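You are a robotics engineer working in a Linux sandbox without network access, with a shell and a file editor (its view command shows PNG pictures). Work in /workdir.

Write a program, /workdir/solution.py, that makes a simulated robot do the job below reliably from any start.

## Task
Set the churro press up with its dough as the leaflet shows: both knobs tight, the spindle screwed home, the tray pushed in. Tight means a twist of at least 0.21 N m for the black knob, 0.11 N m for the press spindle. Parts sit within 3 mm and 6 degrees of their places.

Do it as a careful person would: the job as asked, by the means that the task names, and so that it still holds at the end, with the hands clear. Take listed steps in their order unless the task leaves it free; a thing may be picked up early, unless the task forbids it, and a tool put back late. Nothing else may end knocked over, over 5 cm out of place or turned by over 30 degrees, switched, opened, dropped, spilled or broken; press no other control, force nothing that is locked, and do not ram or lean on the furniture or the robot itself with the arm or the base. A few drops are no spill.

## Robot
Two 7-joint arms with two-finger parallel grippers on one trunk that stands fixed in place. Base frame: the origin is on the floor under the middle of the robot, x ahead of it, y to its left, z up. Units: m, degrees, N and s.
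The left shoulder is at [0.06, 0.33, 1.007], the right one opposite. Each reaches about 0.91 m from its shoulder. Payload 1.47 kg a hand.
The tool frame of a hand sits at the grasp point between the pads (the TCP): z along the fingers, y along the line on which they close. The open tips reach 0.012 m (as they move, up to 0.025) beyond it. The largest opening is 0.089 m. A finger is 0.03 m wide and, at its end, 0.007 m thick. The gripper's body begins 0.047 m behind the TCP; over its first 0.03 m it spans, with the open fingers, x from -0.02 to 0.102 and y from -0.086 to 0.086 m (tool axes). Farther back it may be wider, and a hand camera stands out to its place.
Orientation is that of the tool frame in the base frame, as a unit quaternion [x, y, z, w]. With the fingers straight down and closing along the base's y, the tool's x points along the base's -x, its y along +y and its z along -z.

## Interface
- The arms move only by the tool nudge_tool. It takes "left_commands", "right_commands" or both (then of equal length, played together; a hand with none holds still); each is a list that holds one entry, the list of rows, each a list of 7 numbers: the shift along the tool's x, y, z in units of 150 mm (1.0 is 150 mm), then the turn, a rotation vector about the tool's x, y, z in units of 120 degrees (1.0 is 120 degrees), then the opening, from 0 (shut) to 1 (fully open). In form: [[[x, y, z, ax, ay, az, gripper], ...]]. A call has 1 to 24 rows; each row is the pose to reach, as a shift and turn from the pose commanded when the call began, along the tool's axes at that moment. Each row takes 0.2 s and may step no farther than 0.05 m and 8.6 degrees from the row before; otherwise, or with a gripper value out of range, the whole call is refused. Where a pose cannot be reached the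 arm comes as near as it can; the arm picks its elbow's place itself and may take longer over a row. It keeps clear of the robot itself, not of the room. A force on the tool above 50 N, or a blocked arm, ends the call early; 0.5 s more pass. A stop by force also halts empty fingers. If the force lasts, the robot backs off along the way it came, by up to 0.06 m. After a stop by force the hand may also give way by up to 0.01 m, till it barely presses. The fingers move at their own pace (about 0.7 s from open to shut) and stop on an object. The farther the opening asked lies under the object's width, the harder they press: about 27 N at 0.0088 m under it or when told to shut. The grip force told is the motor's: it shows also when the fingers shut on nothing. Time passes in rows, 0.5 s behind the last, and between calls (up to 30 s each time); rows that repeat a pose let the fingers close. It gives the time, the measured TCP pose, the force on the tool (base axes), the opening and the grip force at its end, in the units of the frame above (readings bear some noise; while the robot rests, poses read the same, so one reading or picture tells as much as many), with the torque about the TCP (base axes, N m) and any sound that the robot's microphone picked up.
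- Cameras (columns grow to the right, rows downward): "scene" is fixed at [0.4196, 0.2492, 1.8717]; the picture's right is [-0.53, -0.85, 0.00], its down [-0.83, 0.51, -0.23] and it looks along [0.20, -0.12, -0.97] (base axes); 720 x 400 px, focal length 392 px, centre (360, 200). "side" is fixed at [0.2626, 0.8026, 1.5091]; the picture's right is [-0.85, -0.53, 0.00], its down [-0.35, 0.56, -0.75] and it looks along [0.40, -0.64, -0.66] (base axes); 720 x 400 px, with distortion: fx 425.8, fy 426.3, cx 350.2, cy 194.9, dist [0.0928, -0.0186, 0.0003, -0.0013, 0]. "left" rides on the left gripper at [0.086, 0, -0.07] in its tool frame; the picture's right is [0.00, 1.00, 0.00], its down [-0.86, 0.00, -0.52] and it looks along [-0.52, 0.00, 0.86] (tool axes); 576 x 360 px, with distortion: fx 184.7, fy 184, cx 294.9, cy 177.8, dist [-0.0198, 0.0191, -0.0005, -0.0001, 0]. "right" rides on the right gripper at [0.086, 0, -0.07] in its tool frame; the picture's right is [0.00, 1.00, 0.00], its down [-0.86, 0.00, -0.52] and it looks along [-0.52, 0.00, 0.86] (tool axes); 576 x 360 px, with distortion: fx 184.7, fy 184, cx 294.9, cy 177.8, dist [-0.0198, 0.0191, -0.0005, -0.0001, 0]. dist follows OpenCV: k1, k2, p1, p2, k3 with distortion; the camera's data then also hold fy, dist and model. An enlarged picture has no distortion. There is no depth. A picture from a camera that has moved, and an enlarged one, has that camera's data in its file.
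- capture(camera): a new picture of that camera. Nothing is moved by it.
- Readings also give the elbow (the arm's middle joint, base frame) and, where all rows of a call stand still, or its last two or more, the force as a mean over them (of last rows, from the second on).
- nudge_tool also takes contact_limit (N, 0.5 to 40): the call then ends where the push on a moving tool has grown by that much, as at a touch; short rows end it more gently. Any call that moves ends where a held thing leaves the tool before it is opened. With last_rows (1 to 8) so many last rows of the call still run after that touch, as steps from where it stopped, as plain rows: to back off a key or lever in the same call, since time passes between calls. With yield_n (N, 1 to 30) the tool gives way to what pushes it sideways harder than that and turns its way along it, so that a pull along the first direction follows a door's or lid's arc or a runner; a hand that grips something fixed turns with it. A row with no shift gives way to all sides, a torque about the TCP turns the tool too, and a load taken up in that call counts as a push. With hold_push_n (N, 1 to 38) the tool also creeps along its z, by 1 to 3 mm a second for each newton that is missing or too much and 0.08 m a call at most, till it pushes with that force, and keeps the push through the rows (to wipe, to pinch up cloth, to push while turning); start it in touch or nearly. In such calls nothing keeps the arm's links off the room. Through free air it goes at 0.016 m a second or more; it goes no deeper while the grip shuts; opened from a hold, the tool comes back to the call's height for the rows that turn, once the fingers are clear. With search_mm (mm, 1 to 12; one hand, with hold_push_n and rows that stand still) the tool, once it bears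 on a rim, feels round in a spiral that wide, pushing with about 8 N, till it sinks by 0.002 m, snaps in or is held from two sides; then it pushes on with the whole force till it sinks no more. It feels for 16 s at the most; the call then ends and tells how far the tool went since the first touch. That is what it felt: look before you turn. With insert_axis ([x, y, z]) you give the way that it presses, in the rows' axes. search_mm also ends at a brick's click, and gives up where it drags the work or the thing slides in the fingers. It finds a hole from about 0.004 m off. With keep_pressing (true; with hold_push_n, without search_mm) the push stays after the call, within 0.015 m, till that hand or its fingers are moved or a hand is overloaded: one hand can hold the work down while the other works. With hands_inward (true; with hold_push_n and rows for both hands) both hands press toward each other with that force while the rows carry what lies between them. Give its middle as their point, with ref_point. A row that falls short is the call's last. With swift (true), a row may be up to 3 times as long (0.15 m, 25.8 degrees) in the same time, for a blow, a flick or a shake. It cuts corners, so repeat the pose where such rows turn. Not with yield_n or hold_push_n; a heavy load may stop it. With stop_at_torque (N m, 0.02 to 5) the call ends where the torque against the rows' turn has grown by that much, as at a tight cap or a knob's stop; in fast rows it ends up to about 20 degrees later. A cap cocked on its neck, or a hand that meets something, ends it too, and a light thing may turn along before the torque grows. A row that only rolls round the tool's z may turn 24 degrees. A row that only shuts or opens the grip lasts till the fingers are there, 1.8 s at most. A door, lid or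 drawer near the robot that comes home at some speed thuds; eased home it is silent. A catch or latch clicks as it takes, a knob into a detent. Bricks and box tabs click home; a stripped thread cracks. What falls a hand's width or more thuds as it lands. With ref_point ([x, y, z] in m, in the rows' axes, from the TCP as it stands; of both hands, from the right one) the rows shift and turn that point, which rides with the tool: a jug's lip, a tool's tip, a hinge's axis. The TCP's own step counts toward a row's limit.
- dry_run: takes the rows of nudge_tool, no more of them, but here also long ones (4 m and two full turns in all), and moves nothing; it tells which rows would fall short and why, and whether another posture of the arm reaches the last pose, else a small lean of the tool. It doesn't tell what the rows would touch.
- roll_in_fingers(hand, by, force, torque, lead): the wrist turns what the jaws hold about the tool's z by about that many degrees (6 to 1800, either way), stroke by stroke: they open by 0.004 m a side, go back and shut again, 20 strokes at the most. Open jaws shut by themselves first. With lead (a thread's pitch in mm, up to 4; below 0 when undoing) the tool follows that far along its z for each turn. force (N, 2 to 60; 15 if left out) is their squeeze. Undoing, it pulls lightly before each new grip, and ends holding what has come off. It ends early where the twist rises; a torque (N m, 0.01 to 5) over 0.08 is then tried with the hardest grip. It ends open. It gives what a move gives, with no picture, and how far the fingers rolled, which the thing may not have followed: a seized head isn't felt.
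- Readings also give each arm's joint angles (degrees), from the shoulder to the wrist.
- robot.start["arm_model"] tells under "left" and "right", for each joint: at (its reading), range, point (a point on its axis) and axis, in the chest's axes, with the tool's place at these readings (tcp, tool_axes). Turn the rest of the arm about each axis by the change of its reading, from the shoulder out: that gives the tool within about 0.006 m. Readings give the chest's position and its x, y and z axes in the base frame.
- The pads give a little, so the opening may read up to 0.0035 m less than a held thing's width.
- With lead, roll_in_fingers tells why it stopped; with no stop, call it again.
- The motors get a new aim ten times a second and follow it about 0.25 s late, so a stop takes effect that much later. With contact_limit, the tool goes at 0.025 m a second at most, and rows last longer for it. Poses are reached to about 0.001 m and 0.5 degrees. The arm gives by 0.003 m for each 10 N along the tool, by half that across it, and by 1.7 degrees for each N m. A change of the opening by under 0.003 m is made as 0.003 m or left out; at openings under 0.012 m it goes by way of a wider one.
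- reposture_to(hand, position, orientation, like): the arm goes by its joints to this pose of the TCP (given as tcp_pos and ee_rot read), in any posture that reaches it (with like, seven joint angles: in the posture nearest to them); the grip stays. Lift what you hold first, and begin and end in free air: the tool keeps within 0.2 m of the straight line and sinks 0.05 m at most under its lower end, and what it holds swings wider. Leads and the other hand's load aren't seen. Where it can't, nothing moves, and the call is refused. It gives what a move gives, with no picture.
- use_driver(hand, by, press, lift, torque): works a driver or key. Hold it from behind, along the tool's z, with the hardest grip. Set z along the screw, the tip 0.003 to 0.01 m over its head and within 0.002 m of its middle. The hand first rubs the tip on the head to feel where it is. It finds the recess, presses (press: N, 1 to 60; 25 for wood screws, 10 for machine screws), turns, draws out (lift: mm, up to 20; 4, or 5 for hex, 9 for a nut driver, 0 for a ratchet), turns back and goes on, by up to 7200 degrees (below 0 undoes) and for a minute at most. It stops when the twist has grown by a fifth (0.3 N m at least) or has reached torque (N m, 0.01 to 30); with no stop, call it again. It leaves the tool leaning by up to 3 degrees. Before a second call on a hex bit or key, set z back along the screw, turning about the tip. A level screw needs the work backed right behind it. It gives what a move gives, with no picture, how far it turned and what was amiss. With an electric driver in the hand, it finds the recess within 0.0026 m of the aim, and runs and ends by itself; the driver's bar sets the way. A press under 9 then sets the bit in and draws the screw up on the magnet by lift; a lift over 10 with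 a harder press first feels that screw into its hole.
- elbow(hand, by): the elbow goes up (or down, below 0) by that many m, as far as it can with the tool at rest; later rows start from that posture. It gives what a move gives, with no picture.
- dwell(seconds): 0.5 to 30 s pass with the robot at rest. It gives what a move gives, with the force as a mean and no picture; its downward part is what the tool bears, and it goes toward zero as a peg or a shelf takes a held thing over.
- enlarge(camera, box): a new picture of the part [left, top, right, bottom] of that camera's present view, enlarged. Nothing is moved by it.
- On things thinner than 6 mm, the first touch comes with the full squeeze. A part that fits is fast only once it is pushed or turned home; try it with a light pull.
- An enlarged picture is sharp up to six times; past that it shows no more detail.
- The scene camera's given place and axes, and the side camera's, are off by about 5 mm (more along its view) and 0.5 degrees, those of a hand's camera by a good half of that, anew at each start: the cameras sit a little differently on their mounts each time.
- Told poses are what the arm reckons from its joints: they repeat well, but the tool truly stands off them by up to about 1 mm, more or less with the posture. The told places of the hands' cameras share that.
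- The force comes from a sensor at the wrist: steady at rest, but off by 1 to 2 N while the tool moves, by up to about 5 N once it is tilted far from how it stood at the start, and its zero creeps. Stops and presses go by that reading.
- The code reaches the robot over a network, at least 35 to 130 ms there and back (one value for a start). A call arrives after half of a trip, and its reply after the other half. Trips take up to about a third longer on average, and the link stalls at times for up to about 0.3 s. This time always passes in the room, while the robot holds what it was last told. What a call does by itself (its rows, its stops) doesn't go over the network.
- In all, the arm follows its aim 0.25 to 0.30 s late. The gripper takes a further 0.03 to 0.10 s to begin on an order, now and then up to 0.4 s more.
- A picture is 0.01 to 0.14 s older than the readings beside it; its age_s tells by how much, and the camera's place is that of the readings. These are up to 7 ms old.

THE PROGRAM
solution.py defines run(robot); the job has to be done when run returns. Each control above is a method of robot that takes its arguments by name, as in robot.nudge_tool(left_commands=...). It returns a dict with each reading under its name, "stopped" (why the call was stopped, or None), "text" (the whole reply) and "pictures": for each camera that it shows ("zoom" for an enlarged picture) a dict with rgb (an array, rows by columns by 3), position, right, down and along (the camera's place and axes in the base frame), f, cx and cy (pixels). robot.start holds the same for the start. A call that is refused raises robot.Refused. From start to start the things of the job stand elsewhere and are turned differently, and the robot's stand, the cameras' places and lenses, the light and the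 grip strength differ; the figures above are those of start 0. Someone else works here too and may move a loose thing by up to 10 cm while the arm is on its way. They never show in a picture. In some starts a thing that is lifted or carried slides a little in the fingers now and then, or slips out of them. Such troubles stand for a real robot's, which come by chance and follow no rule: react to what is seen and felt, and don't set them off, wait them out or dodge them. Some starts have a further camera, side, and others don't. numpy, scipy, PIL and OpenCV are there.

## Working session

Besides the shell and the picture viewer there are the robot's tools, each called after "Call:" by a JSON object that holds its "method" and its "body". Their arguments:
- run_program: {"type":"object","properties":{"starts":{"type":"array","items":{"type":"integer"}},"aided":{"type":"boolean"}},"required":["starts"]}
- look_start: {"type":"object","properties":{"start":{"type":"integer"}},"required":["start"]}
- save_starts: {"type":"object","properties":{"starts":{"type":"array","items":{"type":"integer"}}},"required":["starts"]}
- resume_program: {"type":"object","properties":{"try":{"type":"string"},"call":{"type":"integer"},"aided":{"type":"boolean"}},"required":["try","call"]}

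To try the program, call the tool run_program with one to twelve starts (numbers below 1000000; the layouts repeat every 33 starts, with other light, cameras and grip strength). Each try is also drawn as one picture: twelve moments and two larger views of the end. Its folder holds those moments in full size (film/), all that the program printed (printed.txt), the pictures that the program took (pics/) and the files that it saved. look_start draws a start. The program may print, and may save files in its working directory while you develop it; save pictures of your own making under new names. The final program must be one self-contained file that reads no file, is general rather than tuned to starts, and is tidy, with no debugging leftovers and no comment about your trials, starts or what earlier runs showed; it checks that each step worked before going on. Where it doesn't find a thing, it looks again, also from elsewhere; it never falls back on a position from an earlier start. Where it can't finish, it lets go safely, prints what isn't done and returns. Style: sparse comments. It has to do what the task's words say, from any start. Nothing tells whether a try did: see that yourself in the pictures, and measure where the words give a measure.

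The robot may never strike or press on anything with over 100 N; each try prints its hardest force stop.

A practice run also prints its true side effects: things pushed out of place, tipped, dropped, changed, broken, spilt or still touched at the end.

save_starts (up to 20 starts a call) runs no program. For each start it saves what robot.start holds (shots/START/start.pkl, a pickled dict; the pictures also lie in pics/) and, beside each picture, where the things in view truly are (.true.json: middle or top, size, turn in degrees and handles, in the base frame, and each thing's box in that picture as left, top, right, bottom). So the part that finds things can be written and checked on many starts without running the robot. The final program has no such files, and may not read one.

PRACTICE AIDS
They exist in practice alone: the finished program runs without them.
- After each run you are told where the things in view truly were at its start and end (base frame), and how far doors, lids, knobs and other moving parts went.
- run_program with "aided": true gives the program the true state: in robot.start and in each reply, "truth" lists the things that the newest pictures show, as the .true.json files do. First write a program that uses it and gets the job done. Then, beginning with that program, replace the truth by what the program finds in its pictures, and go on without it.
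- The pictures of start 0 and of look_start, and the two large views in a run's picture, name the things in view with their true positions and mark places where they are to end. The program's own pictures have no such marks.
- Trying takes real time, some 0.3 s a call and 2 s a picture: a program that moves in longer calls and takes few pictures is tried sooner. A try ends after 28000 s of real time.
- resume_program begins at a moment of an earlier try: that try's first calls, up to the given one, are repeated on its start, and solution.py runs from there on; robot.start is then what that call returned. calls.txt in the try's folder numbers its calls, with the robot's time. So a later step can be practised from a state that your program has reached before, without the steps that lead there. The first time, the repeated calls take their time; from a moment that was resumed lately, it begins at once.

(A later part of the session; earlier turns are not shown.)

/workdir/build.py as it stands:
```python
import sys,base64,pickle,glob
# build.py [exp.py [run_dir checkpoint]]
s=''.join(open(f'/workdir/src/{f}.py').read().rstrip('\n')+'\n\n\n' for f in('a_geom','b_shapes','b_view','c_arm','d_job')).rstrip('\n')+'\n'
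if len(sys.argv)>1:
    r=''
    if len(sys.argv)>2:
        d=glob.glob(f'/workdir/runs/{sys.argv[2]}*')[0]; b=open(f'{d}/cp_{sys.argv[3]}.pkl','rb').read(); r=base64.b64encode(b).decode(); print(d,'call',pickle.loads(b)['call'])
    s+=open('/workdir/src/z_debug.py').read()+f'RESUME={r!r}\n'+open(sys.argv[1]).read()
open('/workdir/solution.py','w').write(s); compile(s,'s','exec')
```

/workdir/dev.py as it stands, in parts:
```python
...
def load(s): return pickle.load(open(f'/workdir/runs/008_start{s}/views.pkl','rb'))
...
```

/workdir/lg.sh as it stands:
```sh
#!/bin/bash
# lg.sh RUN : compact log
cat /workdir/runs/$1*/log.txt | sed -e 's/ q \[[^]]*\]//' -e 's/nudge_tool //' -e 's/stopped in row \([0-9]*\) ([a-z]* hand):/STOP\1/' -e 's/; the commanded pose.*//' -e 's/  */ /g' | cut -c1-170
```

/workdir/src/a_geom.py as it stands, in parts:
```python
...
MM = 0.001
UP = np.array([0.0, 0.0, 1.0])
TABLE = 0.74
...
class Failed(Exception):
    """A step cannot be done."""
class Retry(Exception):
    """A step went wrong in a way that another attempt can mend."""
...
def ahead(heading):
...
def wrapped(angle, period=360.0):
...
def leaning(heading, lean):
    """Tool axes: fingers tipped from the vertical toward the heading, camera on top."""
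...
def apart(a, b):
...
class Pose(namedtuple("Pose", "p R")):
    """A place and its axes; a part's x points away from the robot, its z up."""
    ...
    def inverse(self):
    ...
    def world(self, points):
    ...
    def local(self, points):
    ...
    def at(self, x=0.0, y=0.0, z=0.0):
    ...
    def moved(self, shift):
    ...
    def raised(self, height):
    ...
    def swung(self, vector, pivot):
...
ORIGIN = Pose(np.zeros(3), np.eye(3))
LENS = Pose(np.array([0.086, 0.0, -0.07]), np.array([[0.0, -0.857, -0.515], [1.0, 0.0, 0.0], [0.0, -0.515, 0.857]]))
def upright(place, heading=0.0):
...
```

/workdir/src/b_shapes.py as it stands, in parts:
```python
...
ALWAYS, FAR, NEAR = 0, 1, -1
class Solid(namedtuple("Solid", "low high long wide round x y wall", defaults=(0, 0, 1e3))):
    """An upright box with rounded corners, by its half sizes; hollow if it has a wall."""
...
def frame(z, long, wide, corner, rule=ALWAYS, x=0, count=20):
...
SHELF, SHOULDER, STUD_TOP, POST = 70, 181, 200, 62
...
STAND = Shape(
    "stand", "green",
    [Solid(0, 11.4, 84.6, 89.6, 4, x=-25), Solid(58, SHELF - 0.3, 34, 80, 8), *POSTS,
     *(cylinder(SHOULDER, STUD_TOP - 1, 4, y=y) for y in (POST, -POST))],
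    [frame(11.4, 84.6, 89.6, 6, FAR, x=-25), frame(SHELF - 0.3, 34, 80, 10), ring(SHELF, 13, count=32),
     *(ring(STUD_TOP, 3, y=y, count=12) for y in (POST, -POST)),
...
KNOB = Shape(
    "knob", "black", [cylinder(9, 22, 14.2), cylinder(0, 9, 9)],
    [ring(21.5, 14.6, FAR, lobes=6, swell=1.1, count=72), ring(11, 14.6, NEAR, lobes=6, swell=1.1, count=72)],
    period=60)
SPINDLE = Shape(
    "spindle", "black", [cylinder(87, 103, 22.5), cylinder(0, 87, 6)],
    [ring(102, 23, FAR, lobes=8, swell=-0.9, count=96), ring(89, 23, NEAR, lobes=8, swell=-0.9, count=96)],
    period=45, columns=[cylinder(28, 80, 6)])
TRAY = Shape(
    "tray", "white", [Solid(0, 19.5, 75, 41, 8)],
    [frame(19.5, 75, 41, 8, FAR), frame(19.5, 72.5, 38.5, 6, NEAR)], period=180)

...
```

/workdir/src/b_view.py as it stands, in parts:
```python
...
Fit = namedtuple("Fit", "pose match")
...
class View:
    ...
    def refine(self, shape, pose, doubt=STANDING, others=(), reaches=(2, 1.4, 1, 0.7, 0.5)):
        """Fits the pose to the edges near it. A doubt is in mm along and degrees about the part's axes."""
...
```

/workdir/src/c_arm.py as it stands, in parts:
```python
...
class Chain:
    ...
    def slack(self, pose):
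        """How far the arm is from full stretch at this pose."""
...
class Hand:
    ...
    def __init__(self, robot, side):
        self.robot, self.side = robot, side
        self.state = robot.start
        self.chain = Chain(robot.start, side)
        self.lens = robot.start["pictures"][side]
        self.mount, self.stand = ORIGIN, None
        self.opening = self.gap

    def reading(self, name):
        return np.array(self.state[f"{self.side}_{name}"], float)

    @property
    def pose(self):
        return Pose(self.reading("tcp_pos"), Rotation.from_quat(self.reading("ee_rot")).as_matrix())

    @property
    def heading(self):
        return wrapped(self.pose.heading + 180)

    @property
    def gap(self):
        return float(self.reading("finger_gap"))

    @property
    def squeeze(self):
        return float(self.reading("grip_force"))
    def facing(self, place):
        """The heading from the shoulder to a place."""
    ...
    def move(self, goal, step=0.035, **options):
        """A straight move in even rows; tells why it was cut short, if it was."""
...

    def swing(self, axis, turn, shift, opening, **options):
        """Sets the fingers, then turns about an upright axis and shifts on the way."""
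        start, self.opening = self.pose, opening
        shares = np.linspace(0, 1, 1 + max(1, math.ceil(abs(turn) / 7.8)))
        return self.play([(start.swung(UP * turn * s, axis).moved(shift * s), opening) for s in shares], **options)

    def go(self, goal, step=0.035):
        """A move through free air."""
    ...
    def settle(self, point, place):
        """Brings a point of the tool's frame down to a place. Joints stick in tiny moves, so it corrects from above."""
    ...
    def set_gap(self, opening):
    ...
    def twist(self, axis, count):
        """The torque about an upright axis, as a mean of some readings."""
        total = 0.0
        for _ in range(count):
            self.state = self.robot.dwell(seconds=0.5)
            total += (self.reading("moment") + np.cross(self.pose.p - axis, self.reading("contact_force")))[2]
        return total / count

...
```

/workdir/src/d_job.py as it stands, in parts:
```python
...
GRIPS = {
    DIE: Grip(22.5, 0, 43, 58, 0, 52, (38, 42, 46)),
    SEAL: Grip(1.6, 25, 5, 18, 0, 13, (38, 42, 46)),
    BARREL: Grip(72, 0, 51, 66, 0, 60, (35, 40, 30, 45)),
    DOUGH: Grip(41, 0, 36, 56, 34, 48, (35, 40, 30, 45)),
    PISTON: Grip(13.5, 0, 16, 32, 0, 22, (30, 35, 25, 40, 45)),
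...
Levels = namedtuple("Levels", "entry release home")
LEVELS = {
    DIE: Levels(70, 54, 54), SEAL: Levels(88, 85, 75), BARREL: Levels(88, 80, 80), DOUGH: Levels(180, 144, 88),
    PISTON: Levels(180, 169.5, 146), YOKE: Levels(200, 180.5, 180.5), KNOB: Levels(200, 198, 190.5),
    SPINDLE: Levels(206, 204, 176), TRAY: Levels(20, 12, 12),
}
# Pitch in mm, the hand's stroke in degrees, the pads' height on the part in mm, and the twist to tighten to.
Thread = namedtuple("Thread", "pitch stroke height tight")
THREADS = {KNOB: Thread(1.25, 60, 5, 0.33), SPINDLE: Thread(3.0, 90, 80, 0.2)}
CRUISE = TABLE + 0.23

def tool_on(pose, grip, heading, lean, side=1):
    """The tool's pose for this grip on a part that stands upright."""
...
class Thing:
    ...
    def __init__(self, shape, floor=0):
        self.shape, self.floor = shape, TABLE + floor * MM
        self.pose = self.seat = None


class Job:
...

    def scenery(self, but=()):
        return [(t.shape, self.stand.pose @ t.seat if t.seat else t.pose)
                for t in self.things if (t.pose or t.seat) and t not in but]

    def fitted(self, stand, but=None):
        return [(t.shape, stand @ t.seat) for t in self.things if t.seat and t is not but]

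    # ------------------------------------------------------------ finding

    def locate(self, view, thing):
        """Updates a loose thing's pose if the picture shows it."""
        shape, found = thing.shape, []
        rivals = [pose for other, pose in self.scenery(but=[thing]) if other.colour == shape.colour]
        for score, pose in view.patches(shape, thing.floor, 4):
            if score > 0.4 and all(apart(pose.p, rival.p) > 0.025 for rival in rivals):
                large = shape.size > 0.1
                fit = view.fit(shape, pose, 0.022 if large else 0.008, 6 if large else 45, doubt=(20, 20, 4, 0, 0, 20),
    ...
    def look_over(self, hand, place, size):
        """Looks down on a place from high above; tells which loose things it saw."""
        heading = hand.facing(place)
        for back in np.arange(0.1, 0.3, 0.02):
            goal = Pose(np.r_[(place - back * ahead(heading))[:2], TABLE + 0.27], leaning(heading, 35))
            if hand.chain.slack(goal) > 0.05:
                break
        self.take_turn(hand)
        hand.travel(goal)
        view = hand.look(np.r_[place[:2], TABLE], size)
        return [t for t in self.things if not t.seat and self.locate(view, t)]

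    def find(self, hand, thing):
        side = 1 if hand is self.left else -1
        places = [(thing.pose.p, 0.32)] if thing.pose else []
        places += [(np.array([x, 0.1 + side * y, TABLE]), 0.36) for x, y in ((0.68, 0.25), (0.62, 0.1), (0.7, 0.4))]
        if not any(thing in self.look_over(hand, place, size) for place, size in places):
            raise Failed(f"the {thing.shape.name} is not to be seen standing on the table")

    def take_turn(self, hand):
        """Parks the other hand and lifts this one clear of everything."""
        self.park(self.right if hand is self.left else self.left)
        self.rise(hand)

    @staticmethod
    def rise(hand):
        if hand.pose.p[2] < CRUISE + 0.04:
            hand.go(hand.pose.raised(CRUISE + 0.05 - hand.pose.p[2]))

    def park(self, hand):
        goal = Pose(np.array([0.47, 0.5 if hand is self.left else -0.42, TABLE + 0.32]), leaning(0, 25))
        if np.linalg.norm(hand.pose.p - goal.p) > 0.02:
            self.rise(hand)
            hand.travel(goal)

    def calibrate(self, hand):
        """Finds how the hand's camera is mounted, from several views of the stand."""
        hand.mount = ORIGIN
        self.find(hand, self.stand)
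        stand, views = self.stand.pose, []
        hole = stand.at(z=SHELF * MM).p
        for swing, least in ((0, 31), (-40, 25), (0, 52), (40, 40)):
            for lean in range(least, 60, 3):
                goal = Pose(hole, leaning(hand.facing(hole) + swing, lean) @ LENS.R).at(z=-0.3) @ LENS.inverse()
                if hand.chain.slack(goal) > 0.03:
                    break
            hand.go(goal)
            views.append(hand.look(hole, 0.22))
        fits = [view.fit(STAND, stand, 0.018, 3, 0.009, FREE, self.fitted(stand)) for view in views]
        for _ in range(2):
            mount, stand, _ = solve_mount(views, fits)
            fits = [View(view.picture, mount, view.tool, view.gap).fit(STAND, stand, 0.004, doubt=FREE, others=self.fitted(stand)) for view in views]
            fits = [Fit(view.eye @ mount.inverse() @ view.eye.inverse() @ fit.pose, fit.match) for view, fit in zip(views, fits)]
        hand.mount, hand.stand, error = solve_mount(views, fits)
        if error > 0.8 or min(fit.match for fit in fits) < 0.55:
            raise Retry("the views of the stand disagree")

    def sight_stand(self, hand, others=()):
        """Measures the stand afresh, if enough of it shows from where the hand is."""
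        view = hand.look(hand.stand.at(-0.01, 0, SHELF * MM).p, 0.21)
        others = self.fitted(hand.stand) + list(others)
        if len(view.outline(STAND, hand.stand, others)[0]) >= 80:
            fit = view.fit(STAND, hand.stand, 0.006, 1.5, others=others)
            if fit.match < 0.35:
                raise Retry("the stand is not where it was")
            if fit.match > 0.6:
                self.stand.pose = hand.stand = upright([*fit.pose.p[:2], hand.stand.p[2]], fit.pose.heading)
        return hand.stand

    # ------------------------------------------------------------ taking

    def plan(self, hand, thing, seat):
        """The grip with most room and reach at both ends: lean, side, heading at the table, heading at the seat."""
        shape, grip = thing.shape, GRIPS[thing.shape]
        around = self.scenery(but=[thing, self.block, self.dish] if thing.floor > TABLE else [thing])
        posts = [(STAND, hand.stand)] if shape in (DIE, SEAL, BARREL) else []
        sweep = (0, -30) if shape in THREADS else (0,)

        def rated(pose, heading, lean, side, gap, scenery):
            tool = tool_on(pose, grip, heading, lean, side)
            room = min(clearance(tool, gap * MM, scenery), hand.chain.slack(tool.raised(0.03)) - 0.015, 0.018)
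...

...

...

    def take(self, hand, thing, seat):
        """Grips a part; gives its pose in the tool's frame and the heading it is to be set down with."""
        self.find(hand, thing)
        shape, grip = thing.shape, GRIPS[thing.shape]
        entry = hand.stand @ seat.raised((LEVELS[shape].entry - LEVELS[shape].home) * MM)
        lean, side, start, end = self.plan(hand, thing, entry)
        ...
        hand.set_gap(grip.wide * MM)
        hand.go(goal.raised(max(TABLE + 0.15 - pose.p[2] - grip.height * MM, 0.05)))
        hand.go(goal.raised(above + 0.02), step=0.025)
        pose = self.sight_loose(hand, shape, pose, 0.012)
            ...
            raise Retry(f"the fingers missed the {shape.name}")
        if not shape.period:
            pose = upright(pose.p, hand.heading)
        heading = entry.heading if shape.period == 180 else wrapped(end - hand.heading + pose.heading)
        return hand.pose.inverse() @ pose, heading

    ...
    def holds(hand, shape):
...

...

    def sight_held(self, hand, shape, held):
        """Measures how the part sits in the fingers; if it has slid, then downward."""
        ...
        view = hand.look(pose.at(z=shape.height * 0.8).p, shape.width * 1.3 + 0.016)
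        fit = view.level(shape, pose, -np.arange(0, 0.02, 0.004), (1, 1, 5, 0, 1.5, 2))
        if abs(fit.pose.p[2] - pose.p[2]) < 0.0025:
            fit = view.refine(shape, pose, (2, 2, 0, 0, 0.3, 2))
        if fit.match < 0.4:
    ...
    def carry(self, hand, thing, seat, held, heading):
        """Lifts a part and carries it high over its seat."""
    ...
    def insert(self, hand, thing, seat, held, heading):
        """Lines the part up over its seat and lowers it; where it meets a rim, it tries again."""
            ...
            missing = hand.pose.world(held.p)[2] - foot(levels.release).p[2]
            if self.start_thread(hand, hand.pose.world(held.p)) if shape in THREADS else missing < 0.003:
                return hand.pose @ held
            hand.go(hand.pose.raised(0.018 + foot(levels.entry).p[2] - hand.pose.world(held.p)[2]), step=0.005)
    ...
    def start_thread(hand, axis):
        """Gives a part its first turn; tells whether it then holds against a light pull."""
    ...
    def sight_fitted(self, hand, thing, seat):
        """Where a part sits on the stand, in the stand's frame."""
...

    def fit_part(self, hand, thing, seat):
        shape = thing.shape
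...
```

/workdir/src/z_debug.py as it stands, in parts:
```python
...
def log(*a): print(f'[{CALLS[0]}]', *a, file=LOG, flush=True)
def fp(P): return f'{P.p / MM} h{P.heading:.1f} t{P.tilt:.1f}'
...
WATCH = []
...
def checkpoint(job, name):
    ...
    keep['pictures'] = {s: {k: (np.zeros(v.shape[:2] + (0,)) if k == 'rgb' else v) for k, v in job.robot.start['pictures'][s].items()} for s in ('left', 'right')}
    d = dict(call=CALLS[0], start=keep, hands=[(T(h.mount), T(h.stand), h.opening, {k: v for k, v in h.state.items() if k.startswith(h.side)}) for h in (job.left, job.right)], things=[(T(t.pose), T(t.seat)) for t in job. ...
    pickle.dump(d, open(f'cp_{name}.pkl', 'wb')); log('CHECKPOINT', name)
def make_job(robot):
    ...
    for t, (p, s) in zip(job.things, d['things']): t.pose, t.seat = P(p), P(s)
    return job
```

```bash
cd /workdir && python3 - <<'E'
p='/workdir/src/b_shapes.py'; s=open(p).read()
s=s.replace('''    "tray", "white", [Solid(0, 19.5, 75, 41, 8)],
    [frame(19.5, 75, 41, 8, FAR), frame(19.5, 72.5, 38.5, 6, NEAR)], period=180)''','''    "tray", "white", [Solid(0, 19.5, 75, 41, 8)], [frame(19.5, 75.2, 41.2, 8), frame(19.5, 72.3, 38.3, 7)], period=180)''')
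open(p,'w').write(s)

p='/workdir/src/c_arm.py'; s=open(p).read()
s=s.replace('''        self.mount, self.stand = ORIGIN, None
''','''        self.mount, self.stand, self.load = ORIGIN, None, None
''')
s=s.replace('''    def swing(self, axis, turn, shift, opening, **options):''','''    def swing(self, axis, turn, shift, opening, step=7.8, **options):''')
s=s.replace('''math.ceil(abs(turn) / 7.8)))''','''math.ceil(abs(turn) / step)))''')
s=s.replace('''        total = 0.0
        for _ in range(count):
            self.state = self.robot.dwell(seconds=0.5)
            total +=''','''        total = 0.0
        for i in range(count):
            if i:
                self.state = self.robot.dwell(seconds=0.5)
            total +=''')
open(p,'w').write(s)

p='/workdir/src/d_job.py'; s=open(p).read()
s=s.replace("SPINDLE: Levels(206, 204, 176), TRAY: Levels(20, 12, 12),","SPINDLE: Levels(206, 203, 178), TRAY: Levels(20, 14, 14),")
s=s[:s.index("# Pitch in mm")]+'''# Pitch in mm, length in degrees, the hand's stroke in degrees, the pads' height in mm, and the twist to reach.
Thread = namedtuple("Thread", "pitch length stroke height tight")
THREADS = {KNOB: Thread(1.25, 2160, 60, 5, 0.3), SPINDLE: Thread(6.0, 1440, 90, 80, 0.17)}
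'''+s[s.index("CRUISE = TABLE"):]
s=s.replace('''        self.pose = self.seat = None
''','''        self.pose = self.seat = None
        self.turned = 0.0
''')
old=s[s.index("    def find(self"):s.index("    def take_turn(")]
s=s.replace(old,'''    def find(self, hand, thing):
        side = 1 if hand is self.left else -1
        places = [(thing.pose.p, 0.32)] if thing.pose else []
        places += [(np.array([x, 0.1 + side * y, TABLE]), 0.36) for x, y in ((0.68, 0.25), (0.62, 0.1), (0.7, 0.4))]
        for place, size in places:
            if thing in self.look_over(hand, place, size):
                if apart(place, thing.pose.p) < 0.1 or thing in self.look_over(hand, thing.pose.p, 0.32):
                    return
        raise Failed(f"the {thing.shape.name} is not to be seen standing on the table")

''')
s=s.replace('''            fit = view.fit(STAND, hand.stand, 0.006, 1.5, others=others)
            if fit.match < 0.35:
                raise Retry("the stand is not where it was")
''','''            fit = view.refine(STAND, hand.stand, others=others)
            if fit.match < 0.6:
                fit = max(fit, view.fit(STAND, hand.stand, 0.008, 1.5, others=others), key=lambda f: f.match)
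            if fit.match < 0.35:
                hand.stand = None
                raise Retry("the stand is not where it was")
''')
s=s.replace('''        self.find(hand, thing)
        shape, grip = thing.shape, GRIPS[thing.shape]
        entry =''','''        if not hand.stand:
            self.calibrate(hand)
        self.find(hand, thing)
        shape, grip = thing.shape, GRIPS[thing.shape]
        entry =''')
s=s.replace('''        hand.go(goal.raised(max(TABLE + 0.15 - pose.p[2] - grip.height * MM, 0.05)))
''','''        hand.go(goal.raised(CRUISE + 0.03 - goal.p[2]))
''')
s=s.replace('''        if not shape.period:
            pose = upright(pose.p, hand.heading)
''','''        hand.load = shape, hand.pose
        if not shape.period:
            pose = upright(pose.p, hand.heading)
''')
s=s[:s.index("    def fit_part(")]+'''    @staticmethod
    def let_go(hand):
        loose = GRIPS[hand.load[0]].loose * MM
        hand.set_gap(loose)
        hand.load = None
        hand.go(hand.pose.raised(0.04), step=0.02)

    def fit_part(self, hand, thing, seat):
        shape = thing.shape
        held, heading = self.take(hand, thing, seat)
        held = self.carry(hand, thing, seat, held, heading)
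        pose = self.insert(hand, thing, seat, held, heading)
        self.let_go(hand)
        hand.set_gap(max(GRIPS[shape].loose, 50) * MM)
        if shape in THREADS:
            seat = hand.stand.inverse() @ upright([*(hand.stand @ seat).p[:2], pose.p[2]], pose.heading)
        fit = self.sight_fitted(hand, thing, seat)
        log("SEATED", shape.name, fp(fit.pose), (fit.pose.p - seat.p) / MM, round(fit.match, 2))
        if fit.match < 0.4 or apart(fit.pose.p, seat.p) > 0.003 or abs(fit.pose.p[2] - seat.p[2]) > 0.005:
            log("DOUBT", shape.name)
            fit = Fit(seat, 0)
        thing.seat = upright([*fit.pose.p[:2], fit.pose.p[2] if shape in THREADS else seat.p[2]], fit.pose.heading)

    # ------------------------------------------------------------ screwing

    def screw(self, hand, thing):
        """Runs a part down its thread, stroke by stroke, and tightens it."""
        shape, thread = thing.shape, THREADS[thing.shape]
        grip = GRIPS[shape]._replace(height=thread.height)
        self.take_turn(hand)
        if not hand.stand:
            self.calibrate(hand)

        def height():
            return LEVELS[shape].home * MM + thread.pitch * MM * max(0.0, thread.length - thing.turned) / 360

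        pose = hand.stand @ upright([*thing.seat.p[:2], height()])
        first, last = (hand.facing(pose.p) + side * thread.stroke / 2 for side in (1, -1))
        for lean in range(30, 56, 2):
            if min(hand.chain.slack(tool_on(pose, grip, heading, lean)) for heading in (first, last)) > 0.03:
                break
        hand.set_gap(grip.wide * MM)
        hand.go(tool_on(pose, grip, (first + last) / 2, lean).raised(0.06))
        fit = self.sight_fitted(hand, thing, upright([*thing.seat.p[:2], height()]))
        if fit.match < 0.4:
            raise Retry(f"the {shape.name} is not to be seen on its thread")
        pose = hand.stand @ fit.pose
        axis = pose.p

        def tool(heading):
            return tool_on(upright([*axis[:2], hand.stand.p[2] + height()]), grip, heading, lean)

        goal = tool(first - (first - pose.heading) % shape.period)
        hand.go(goal.raised(0.03))
        if hand.move(goal, step=0.005, contact_limit=5):
            raise Retry(f"the fingers met something on the way to the {shape.name}")
        zero, twist, firm = hand.twist(axis, 1), 0.0, 0
        while firm < 2:
            before, rest = hand.heading, thread.length - thing.turned
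            room = wrapped(before - last)
            if room < 2:
                turn = wrapped(first - before)
                hand.swing(axis, turn, tool(first).p - hand.pose.swung(UP * turn, axis).p, grip.loose * MM)
                zero = hand.twist(axis, 1)
                continue
            turn, step = (2.5, 2.5) if twist > 0.4 * thread.tight else (room, 7.8) if rest > 200 else (44, 2)
            turn = min(turn, room)
            stopped = hand.swing(axis, -turn, -UP * thread.pitch * MM * turn / 360, 0, step,
                                 **({"stop_at_torque": 0.14} if turn > 2.5 else {}))
            thing.turned += wrapped(before - hand.heading)
            if stopped or step < 7.8:
                twist = hand.twist(axis, 6) - zero
                firm += twist > thread.tight
                log("TWIST", round(thing.turned), round(twist, 3), stopped and "stop")
            if not self.holds(hand, shape) or rest < -360:
                raise Retry(f"the {shape.name} does not follow the fingers")
        hand.set_gap(grip.loose * MM)
        hand.go(hand.pose.raised(0.05), step=0.02)
        home = upright([*thing.seat.p[:2], LEVELS[shape].home * MM])
        fit = self.sight_fitted(hand, thing, home)
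        log("SCREWED", shape.name, fp(fit.pose), round(fit.match, 2), round(thing.turned))
        thing.seat = upright(home.p, fit.pose.heading)
        hand.go(hand.pose.raised(0.04))

    # ------------------------------------------------------------ the tray

    def push_tray(self, hand, thing, seat):
        """Sets the tray down between the rails, a little short of the backstop, and pushes it in."""
        held, _ = self.take(hand, thing, seat)

        def tool(x, y, z):
            return hand.stand.at(x, y, z) @ held.inverse()

        hand.go(hand.pose.raised(0.04), step=0.01)
        held = self.sight_held(hand, TRAY, held)
        for y in (hand.stand.local(hand.pose.world(held.p))[1], 0):
            hand.go(tool(-0.124, y, 0.04), step=0.02)
        held = self.sight_held(hand, TRAY, held)
        hand.go(tool(-0.124, 0, 0.027), step=0.01)
        hand.move(tool(seat.p[0] - 0.02, 0, 0.027), step=0.005, contact_limit=4)
        held = self.sight_held(hand, TRAY, held, [(STAND, hand.stand)])
        self.sight_stand(hand, [(TRAY, hand.pose @ held)])
        hand.settle(held.p, hand.stand.at(seat.p[0] - 0.02, 0, 0.023).p)
        hand.move(hand.pose.raised(-0.014), step=0.003, contact_limit=3)
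        log("DOWN", fp(hand.stand.inverse() @ hand.pose @ held))
        hand.move(hand.pose.moved(hand.stand.R @ [0.002, 0, 0.001]))
        hand.move(hand.pose.moved(hand.stand.R @ [0.024, 0, 0]), step=0.002, contact_limit=3.5)
        log("TRAY", fp(hand.stand.inverse() @ hand.pose @ held))
        self.let_go(hand)
        fit = self.sight_fitted(hand, thing, seat)
        log("SEATED", "tray", fp(fit.pose), (fit.pose.p - seat.p) / MM, round(fit.match, 2))
        thing.seat = seat

    # ------------------------------------------------------------ the whole

    def steps(self):
        left, right = self.left, self.right

        def seat(thing, x=0.0, y=0.0):
            return upright(np.array([x, y, LEVELS[thing.shape].home]) * MM)

        for hand, thing in ((left, self.die), (left, self.seal), (left, self.barrel), (right, self.dough),
                            (left, self.piston), (right, self.yoke)):
            yield f"fit the {thing.shape.name}", functools.partial(self.fit_part, hand, thing, seat(thing))
        for knob, side, y in zip(self.knobs, ("left", "right"), (POST, -POST)):
            yield f"put the {side} knob on", functools.partial(self.fit_part, right, knob, seat(knob, y=y))
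        for knob, side in zip(self.knobs, ("left", "right")):
            yield f"tighten the {side} knob", functools.partial(self.screw, left, knob)
        yield "put the spindle in", lambda: self.fit_part(
            left, self.spindle, seat(self.spindle, *self.yoke.seat.p[:2] / MM))
        yield "screw the spindle home", functools.partial(self.screw, left, self.spindle)
        yield "push the tray in", functools.partial(self.push_tray, right, self.tray, seat(self.tray, x=-29.5))

    def put_back(self, hand):
        """Empties a hand: what it still holds goes back to where it was taken from."""
        if hand.load and self.holds(hand, hand.load[0]):
            shape, origin = hand.load
            if apart(hand.pose.p, origin.p) > 0.01:
                level = CRUISE + origin.p[2] - TABLE + 0.012
                hand.go(hand.pose.raised(level - hand.pose.p[2]), step=0.02)
                hand.go(origin.raised(level - origin.p[2]), step=0.025)
                hand.go(origin.raised(0.045), step=0.025)
            hand.move(origin.raised(-0.002), step=0.004, contact_limit=3)
        if hand.load:
            self.let_go(hand)
        elif hand.squeeze > 1.2:
            hand.set_gap(hand.gap + 0.01)
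        self.rise(hand)

    def persist(self, step):
        for _ in range(4):
            try:
                return step()
            except Retry as trouble:
                print(f"Starting over on this step: {trouble}.")
                log("RETRY", trouble)
                for hand in (self.left, self.right):
                    self.put_back(hand)
        raise Failed("four attempts went wrong")
'''
s=s.replace('''    def sight_held(self, hand, shape, held):''','''    def sight_held(self, hand, shape, held, others=()):''')
s=s.replace('''(1, 1, 5, 0, 1.5, 2))
        if abs''','''(1, 1, 5, 0, 1.5, 2), others)
        if abs''')
s=s.replace('''view.refine(shape, pose, (2, 2, 0, 0, 0.3, 2))''','''view.refine(shape, pose, (2, 2, 0, 0, 0.3, 2), others)''')
s=s.replace('''            if self.start_thread(hand, hand.pose.world(held.p)) if shape in THREADS else missing < 0.003:
''','''            log("MISSING", shape.name, round(missing / MM, 1))
            if self.start_thread(hand, hand.pose.world(held.p)) if shape in THREADS else missing < 0.003:
                thing.turned = 30.0
''')
open(p,'w').write(s)
E
cat > full.py <<'E'
def run(robot):
    job=make_job(robot)
    try:
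        for i,(name,step) in enumerate(job.steps()):
            if i<FIRST: continue
            log('STEP',i,name,job.left.state.get('clock'),job.right.state.get('clock')); job.persist(step); checkpoint(job,str(i))
        for h in (job.left,job.right): job.park(h)
        log('DONE')
    except Exception: log(traceback.format_exc())
FIRST=0
E
cat > e13.py <<'E'
def run(robot):
    job=make_job(robot); h=job.left; r=job.right
    try:
        WATCH[:]=['press spindle']
        h.go(h.pose.raised(-0.04),step=0.01); axis=(h.stand@job.spindle.seat).p
        for k in range(14):
            h.swing(axis,-2,0*UP,0); log('TWIST',k,h.heading,h.twist(axis,2), h.state['text'][-200:] if 'crack' in h.state['text'] else '')
        h.set_gap(0.055); h.go(h.pose.raised(0.08))
        WATCH[:]=['catch tray']
        job.push_tray(r,job.tray,upright([-0.0295,0,0.014]))
    except Exception: log(traceback.format_exc())
E
sed -i 's/things=\[(T(t.pose), T(t.seat)) for t in job.things\])/things=[(T(t.pose), T(t.seat)) for t in job.things], turned=[t.turned for t in job.things])/; s/^    return job$/    for t, a in zip(job.things, d.get("turned", [])): t.turned = a\n    return job/' src/z_debug.py
python3 build.py e13.py 024 sp; tail -1 runs/024_start0/calls.txt
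```

```text
/workdir/runs/024_start0 call 865
998 1475.1 s nudge_tool
```

Call:
{"method": "resume_program", "body": {"try": "024_start0", "call": 998, "aided": true}}

```text
start 0: the program ran to its end; ended at 1513 s after 33 calls; force stops 0; side effects: none; picture: runs/025_start0/film.png
truly, at the start (base frame, m): press stand middle [0.705, 0.122, 0.84], turned -89.0 degrees; star die middle [0.681, 0.407, 0.771], turned -95.0 degrees; barrel seal middle [0.686, 0.546, 0.742], turned -106.0 degrees; press barrel middle [0.558, 0.255, 0.79], turned -105.0 degrees; chilled dough middle [0.648, -0.345, 0.773], turned -51.0 degrees; press piston middle [0.549, 0.428, 0.755], turned -65.0 degrees; press yoke middle [0.819, -0.208, 0.753], turned -113.0 degrees; catch tray middle [0.659, -0.055, 0.75], turned -79.0 degrees; black knob middle [0.576, -0.218, 0.751], turned -83.0 degrees; black knob middle [0.644, -0.191, 0.751], turned -83.0 degrees; press spindle middle [0.673, 0.307, 0.796], turned -95.0 degrees; dough dish middle [0.648, -0.345, 0.743], turned -51.0 degrees
truly, at the end (base frame, m): press stand middle [0.706, 0.122, 0.84], turned -89.0 degrees; star die middle [0.731, 0.123, 0.811], turned -88.0 degrees; barrel seal middle [0.731, 0.123, 0.817], turned -132.0 degrees; press barrel middle [0.73, 0.124, 0.87], turned -98.0 degrees; press yoke middle [0.731, 0.122, 0.933], turned -89.0 degrees; catch tray middle [0.659, -0.055, 0.75], turned -79.0 degrees; black knob middle [0.73, 0.185, 0.942], turned -59.0 degrees; black knob middle [0.732, 0.061, 0.942], turned -57.0 degrees; press spindle middle [0.731, 0.122, 0.97], turned -117.0 degrees; dough dish middle [0.648, -0.344, 0.743], turned -51.0 degrees; parts block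 middle [0.677, 0.356, 0.755], turned -95.0 degrees
```

```bash
cd /workdir && ./lg.sh 025 | grep -v "TRUTH" | cut -c1-150 | tail -42; ./lg.sh 025 | grep "TRUTH" | head -3
```

```text
[875] l [ 732.4 118.8 1025.4] F [0.9 2.6 1.5] M [0.08, 0.0, 0.72] gap 47.6 27.0 
[876] dwell l [ 732.4 118.7 1025.4] F [0.9 2.4 1.6] M [0.11, 0.02, 0.72] gap 47.6 26.6 {'seconds': 0.5} 
[876] TWIST 4 -62.1551693604963 0.7273359525373276 
[877] l [ 732.5 118.3 1025.4] F [3.4 1. 1.4] M [0.11, -0.02, 0.61] gap 47.6 27.5 
[878] dwell l [ 732.5 118.4 1025.4] F [3.1 1.1 1.5] M [0.13, -0.06, 0.61] gap 47.6 27.1 {'seconds': 0.5} 
[878] TWIST 5 -64.19114190755744 0.6223752417600651 
[879] l [ 732.2 118.8 1025.3] F [1.4 2.3 1.5] M [0.09, -0.05, 0.64] gap 47.6 26.8 
[880] dwell l [ 732.2 118.8 1025.3] F [1.3 2.4 1.3] M [0.07, -0.08, 0.66] gap 47.6 27.1 {'seconds': 0.5} 
[880] TWIST 6 -66.27420078113875 0.6577414247075012 
[881] l [ 732.2 118.3 1025.4] F [1.9 1.4 1.6] M [0.13, -0.03, 0.53] gap 47.6 27.2 
[882] dwell l [ 732.1 118.4 1025.4] F [3.1 1.1 1.9] M [0.17, -0.05, 0.49] gap 47.6 26.9 {'seconds': 0.5} 
[882] TWIST 7 -68.45410340634191 0.5199587999014961 
[883] l [ 731.9 118.9 1025.4] F [2.2 1.5 1.6] M [0.14, 0.02, 0.64] gap 47.3 26.8 
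[884] dwell l [ 731.9 118.9 1025.4] F [2.1 1.9 1.7] M [0.1, 0.01, 0.59] gap 47.3 26.1 {'seconds': 0.5} 
[884] TWIST 8 -70.26566069979373 0.6230366876021125 
[885] l [ 732.1 118.4 1025.4] F [-0.1 1.7 2.5] M [0.1, 0.05, 0.72] gap 47.3 27.0 
[886] dwell l [ 732. 118.4 1025.4] F [-0.2 0.8 3.7] M [0.11, 0.01, 0.74] gap 47.3 27.1 {'seconds': 0.5} 
[886] TWIST 9 -71.89577163295246 0.7315538937419811 
[887] l [ 731.4 118.9 1025.3] F [0.4 1.2 4.4] M [0.12, -0.03, 0.79] gap 47.3 27.0 
[888] dwell l [ 731.4 118.9 1025.3] F [1.4 1.2 4.1] M [0.12, -0.04, 0.81] gap 47.3 27.2 {'seconds': 0.5} 
[888] TWIST 10 -73.9066383529485 0.8034705915887297 
[889] l [ 731.7 118.5 1025.1] F [-0.5 2. 2.3] M [0.12, -0.02, 0.86] gap 47.6 26.9 
[890] dwell l [ 731.6 118.5 1025.1] F [-1.1 1.8 1.6] M [0.12, 0.01, 0.85] gap 47.6 26.9 {'seconds': 0.5} 
[890] TWIST 11 -76.0444263157217 0.8548827764790405 
[891] l [ 731.5 118.4 1025.1] F [0.7 0.8 1.7] M [0.14, -0.14, 0.8] gap 47.6 26.9 
[892] dwell l [ 731.5 118.4 1025.1] F [0.9 0.2 1.6] M [0.17, -0.13, 0.74] gap 47.6 27.3 {'seconds': 0.5} 
[892] TWIST 12 -78.1302910325931 0.7729986591183708 
[893] l [ 731.3 118.7 1025.1] F [0.4 1.2 1.4] M [0.08, -0.09, 0.77] gap 47.6 27.1 
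[894] dwell l [ 731.3 118.7 1025.1] F [0.8 1.6 1.5] M [0.1, -0.08, 0.71] gap 47.6 27.2 {'seconds': 0.5} 
[894] TWIST 13 -80.20582738626553 0.7428615866251725 
[895] l [ 730.9 117.7 1025.1] F [-0.4 0.1 1.5] M [0.1, -0.01, 0.05] gap 54.5 0.1 
[896] l [ 729.2 117.1 1094.7] F [-1.1 -0.1 1.5] M [0.13, -0.09, 0.13] gap 54.5 0.1 
[897] l [ 728.6 118.2 1095.5] F [-0.8 0.1 1.9] M [0.11, -0.06, 0.1] gap 54.5 0.0 
[898] l [ 728.6 118. 1097. ] F [-0.9 -0.1 1.6] M [0.13, -0.08, 0.1] gap 54.5 0.1 
[898] Traceback (most recent call last):
 File "solution.py", line 1164, in run
 h.set_gap(0.055); h.go(h.pose.raised(0.08))
 ~~~~^^^^^^^^^^^^^^^^^^^^^
 File "solution.py", line 594, in go
 raise Retry(f"the {self.side} hand did not get there ({stopped})")
<run_path>.Retry: the left hand did not get there (None)

[866] TRUTH press spindle [0.731, 0.122, 0.97] -117.0 0 [0.918, 1.022]
[867] TRUTH press spindle [0.731, 0.122, 0.97] -117.0 0 [0.918, 1.022]
[869] TRUTH press spindle [0.731, 0.122, 0.97] -117.0 0 [0.918, 1.022]
```

```bash
cd /workdir && python3 - <<'E'
p='/workdir/src/d_job.py'; s=open(p).read()
s=s.replace('''    # ------------------------------------------------------------ finding
''','''    @property
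    def headroom(self):
        """A height over the table at which the empty hand passes over everything."""
        return 0.35 if self.spindle.seat else 0.27

    # ------------------------------------------------------------ finding
''')
s=s.replace("[:2], TABLE + 0.27], leaning(heading, 35))","[:2], TABLE + self.headroom], leaning(heading, 35))")
s=s.replace('''                goal = Pose(hole, leaning(hand.facing(hole) + swing, lean) @ LENS.R).at(z=-0.3) @ LENS.inverse()
''','''                eye = Pose(hole, leaning(hand.facing(hole) + swing, lean) @ LENS.R).at(z=-0.03 - self.headroom)
                goal = eye @ LENS.inverse()
''')
old=s[s.index("        pose = hand.stand @ upright([*thing.seat.p[:2], height()])"):s.index("        goal = tool(first - (first")]
s=s.replace(old,'''        def tool(heading):
            return tool_on(upright([*axis[:2], hand.stand.p[2] + height()]), grip, heading, lean)

        axis = (hand.stand @ thing.seat).p
        first, middle, last = (hand.facing(axis) + side * thread.stroke / 2 for side in (1, 0, -1))
        for lean in range(30, 58, 2):
            if min(map(hand.chain.slack, (tool(first).raised(0.03), tool(last), tool(middle).raised(0.06)))) > 0.025:
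                break
        hand.set_gap(grip.wide * MM)
        if apart(hand.pose.p, axis) > 0.02:
            hand.go(tool(middle).raised(0.06).moved(-0.1 * ahead(middle)))
        hand.go(tool(middle).raised(0.06))
        fit = self.sight_fitted(hand, thing, upright([*thing.seat.p[:2], height()]))
        if fit.match < 0.4:
            raise Retry(f"the {shape.name} is not to be seen on its thread")
        pose = hand.stand @ fit.pose
        axis = pose.p
''')
s=s.replace('''        hand.go(hand.pose.raised(0.05), step=0.02)
        home =''','''        hand.go(hand.pose.raised(0.03), step=0.015)
        hand.go(tool(middle).raised(0.06))
        home =''')
s=s.replace('''        hand.go(hand.pose.raised(0.04))

    # ---''','''        hand.go(hand.pose.moved(-0.1 * ahead(middle)))

    # ---''')
open(p,'w').write(s)
E
cat > e13.py <<'E'
def run(robot):
    job=make_job(robot); h=job.left; r=job.right
    try:
        h.go(h.pose.moved(np.array([-0.1,0.03,0.01])))
        WATCH[:]=['catch tray']
        job.push_tray(r,job.tray,upright([-0.0295,0,0.014]))
    except Exception: log(traceback.format_exc())
E
python3 build.py e13.py 024 sp
```

```text
/workdir/runs/024_start0 call 865
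```

Call:
{"method": "resume_program", "body": {"try": "024_start0", "call": 998, "aided": true}}

```text
start 0: the program ran to its end; ended at 1516 s after 29 calls; force stops 0; side effects: none; picture: runs/026_start0/film.png
truly, at the start (base frame, m): press stand middle [0.705, 0.122, 0.84], turned -89.0 degrees; star die middle [0.681, 0.407, 0.771], turned -95.0 degrees; barrel seal middle [0.686, 0.546, 0.742], turned -106.0 degrees; press barrel middle [0.558, 0.255, 0.79], turned -105.0 degrees; chilled dough middle [0.648, -0.345, 0.773], turned -51.0 degrees; press piston middle [0.549, 0.428, 0.755], turned -65.0 degrees; press yoke middle [0.819, -0.208, 0.753], turned -113.0 degrees; catch tray middle [0.659, -0.055, 0.75], turned -79.0 degrees; black knob middle [0.576, -0.218, 0.751], turned -83.0 degrees; black knob middle [0.644, -0.191, 0.751], turned -83.0 degrees; press spindle middle [0.673, 0.307, 0.796], turned -95.0 degrees; dough dish middle [0.648, -0.345, 0.743], turned -51.0 degrees
truly, at the end (base frame, m): press stand middle [0.706, 0.122, 0.84], turned -89.0 degrees; star die middle [0.731, 0.123, 0.811], turned -88.0 degrees; barrel seal middle [0.731, 0.123, 0.817], turned -132.0 degrees; press barrel middle [0.73, 0.124, 0.87], turned -98.0 degrees; press yoke middle [0.731, 0.122, 0.933], turned -89.0 degrees; catch tray middle [0.702, 0.122, 0.764], turned -89.0 degrees; black knob middle [0.73, 0.185, 0.942], turned -59.0 degrees; black knob middle [0.732, 0.061, 0.942], turned -57.0 degrees; press spindle middle [0.731, 0.122, 0.97], turned -117.0 degrees; parts block middle [0.677, 0.356, 0.755], turned -95.0 degrees; leaflet middle [0.983, 0.381, 0.873], turned -88.0 degrees
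```

```bash
cd /workdir && ./lg.sh 026 | sed -e 's/TRUTH catch tray/T/' | uniq -f1 | cut -c1-140 | tail -45
```

```text
[872] r [586.1 -70.5 807.1] F [-0.4 -0.1 -0.5] M [0.04, 0.0, -0.03] gap 24.1 0.1 
[872] T [0.659, -0.055, 0.75] -79.0 0 [0.74, 0.76]
[873] FIT f001_tray sight_loose fit match 0.91 [657.71 -53.8 739.72] h11.6 t0.0 d [-0.9 3. 0.04]
[874] r [585.9 -67.4 794.5] F [-0.6 0.1 -0.7] M [0.03, -0.02, -0.03] gap 24.1 0.1 
[874] T [0.659, -0.055, 0.75] -79.0 0 [0.74, 0.76]
[875] r [585.6 -67.8 773.2] F [-0.2 -0.3 0.6] M [-0.01, -0.01, -0.01] gap 24.1 0.0 {'contact_limit': 5} 
[875] T [0.659, -0.055, 0.75] -79.0 0 [0.74, 0.76]
[876] FIT f002_tray sight_loose fit match 1.00 [657.71 -53.45 739.91] h11.6 t0.0 d [0. 0.35 0.24]
[877] r [585.4 -67.9 773. ] F [-0.6 0.7 -0.5] M [-0.02, 0.05, 0.01] gap 2.9 24.6 
[877] T [0.658, -0.055, 0.75] -78.0 0 [0.74, 0.76]
[878] r [585.2 -67.5 812.9] F [-0.1 0.1 -1.8] M [0.03, 0.09, 0.0] gap 3.2 24.4 
[878] T [0.658, -0.054, 0.79] -78.0 0 [0.78, 0.8]
[879] FIT f003_tray sight_held level match 0.97 [657.1 -52.98 779.66] h12.2 t0.5 d [-0.41 0.07 0.08]
[879] FIT f004_tray sight_held refine match 0.94 [656.55 -53.09 779.58] h12.2 t0.0 d [-0.96 -0.04 0. ]
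[880] r [535.3 -54.1 813. ] F [-0.3 0.2 -1.8] M [0.04, 0.07, -0.02] gap 3.2 23.8 
[880] T [0.609, -0.055, 0.79] -89.0 0 [0.779, 0.8]
[881] r [532.9 120.1 812.4] F [-0.5 -0.3 -1.8] M [0.09, 0.04, -0.03] gap 3.2 24.0 
[881] T [0.607, 0.119, 0.789] -89.0 0 [0.779, 0.799]
[882] FIT f005_tray sight_held level match 0.98 [605.39 120.29 779.35] h1.0 t0.1 d [-0.41 0.11 0.04]
[882] FIT f006_tray sight_held refine match 0.97 [605.31 120.3 779.31] h1.0 t0.2 d [-0.48 0.12 -0. ]
[883] r [532.4 120.1 800.3] F [ 0. -0.1 -1.3] M [0.04, 0.11, 0.01] gap 3.2 24.3 
[883] T [0.606, 0.119, 0.777] -89.0 0 [0.767, 0.787]
[884] r [606.9 122.5 799.7] F [-0.2 0.2 -1.5] M [0.02, 0.07, -0.02] gap 3.2 24.0 {'contact_limit': 4} 
[884] T [0.681, 0.121, 0.776] -89.0 0 [0.766, 0.787]
[885] FIT f007_tray sight_held level match 0.93 [679.13 122.82 766.32] h1.0 t0.1 d [-0.11 0.07 -0.12]
[885] FIT f008_tray sight_held refine match 0.91 [679.13 122.85 766.44] h1.0 t0.1 d [-0.11 0.1 -0. ]
[886] T [0.681, 0.121, 0.776] -89.0 0 [0.766, 0.787]
[887] r [607.1 122.1 796.4] F [ 0. -0.1 -0.9] M [0.01, 0.11, 0.0] gap 3.2 24.3 
[887] T [0.681, 0.121, 0.773] -89.0 0 [0.763, 0.783]
[888] r [607.6 121.8 786.8] F [ 0. 0.8 -0.3] M [0.01, 0.05, -0.01] gap 2.9 24.0 {'contact_limit': 3} STOP6 the force on the tool changed by 
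[888] T [0.681, 0.12, 0.764] -89.0 0 [0.754, 0.774]
[888] DOWN [-48.8 -0.34 14.04] h-0.2 t0.2
[889] r [608.8 122.1 787.4] F [-0.1 0.4 -1.5] M [-0.02, 0.08, 0.0] gap 3.2 24.1 
[889] T [0.683, 0.121, 0.765] -89.0 0 [0.754, 0.775]
[890] r [627.8 122.7 787.7] F [-0.6 -0.1 -1.3] M [0.02, 0.1, 0.0] gap 3.2 23.8 {'contact_limit': 3.5} STOP12 the force on the tool changed b
[890] T [0.702, 0.122, 0.765] -89.0 0 [0.755, 0.775]
[890] TRAY [-28.59 0.17 14.94] h-0.2 t0.2
[891] r [627.8 122.6 787.7] F [-0.1 0. -0.4] M [0.03, 0.04, 0.02] gap 13.9 0.0 
[891] T [0.702, 0.122, 0.764] -89.0 0 [0.754, 0.774]
[892] r [628.1 122.6 828.3] F [-0.3 -0.2 -0.9] M [0.09, -0.01, -0.02] gap 13.9 0.0 
[892] T [0.702, 0.122, 0.764] -89.0 0 [0.754, 0.774]
[893] FIT f009_stand sight_stand refine match 0.91 [729.07 123.58 740.12] h1.1 t0.0 d [0.37 0.18 0.44]
[894] T [0.702, 0.122, 0.764] -89.0 0 [0.754, 0.774]
[894] FIT f010_tray sight_fitted level match 0.95 [699.98 122.66 754.31] h0.8 t0.0 d [ 0.4 -0.36 0.63]
[894] SEATED tray [-29.1 -0.37 14.63] h-0.3 t0.0 [ 0.4 -0.37 0.63] 0.95
```

```bash
cd /workdir && cat >> src/z_debug.py <<'E'
NAMES = dict(die='star die', seal='barrel seal', barrel='press barrel', dough='chilled dough', piston='press piston', yoke='press yoke', knob='black knob', spindle='press spindle', tray='catch tray')
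def watching(method):
    def g(s, hand, thing, *a, **k):
        WATCH[:] = [NAMES[thing.shape.name]]
        return method(s, hand, thing, *a, **k)
    return g
Job.take, Job.screw = watching(Job.take), watching(Job.screw)
E
cat > sm.sh <<'E'
#!/bin/bash
# sm.sh RUN : summary
for d in $(ls -d /workdir/runs/$1_start* | sort -t t -k3 -n); do echo "== $(basename $d) $(grep STEP $d/log.txt | tail -1 | cut -d' ' -f3-)"; grep -E "RETRY|DOUBT|DONE|Error|Failed|left the tool|thud|crack" $d/log.txt | sed -e 's/ F \[.*gap/ gap/' -e 's/ q \[[^]]*\]//' | cut -c1-${2:-150} | head -${3:-8}; done
E
chmod +x sm.sh; python3 build.py full.py
```

```text
(no output)
```

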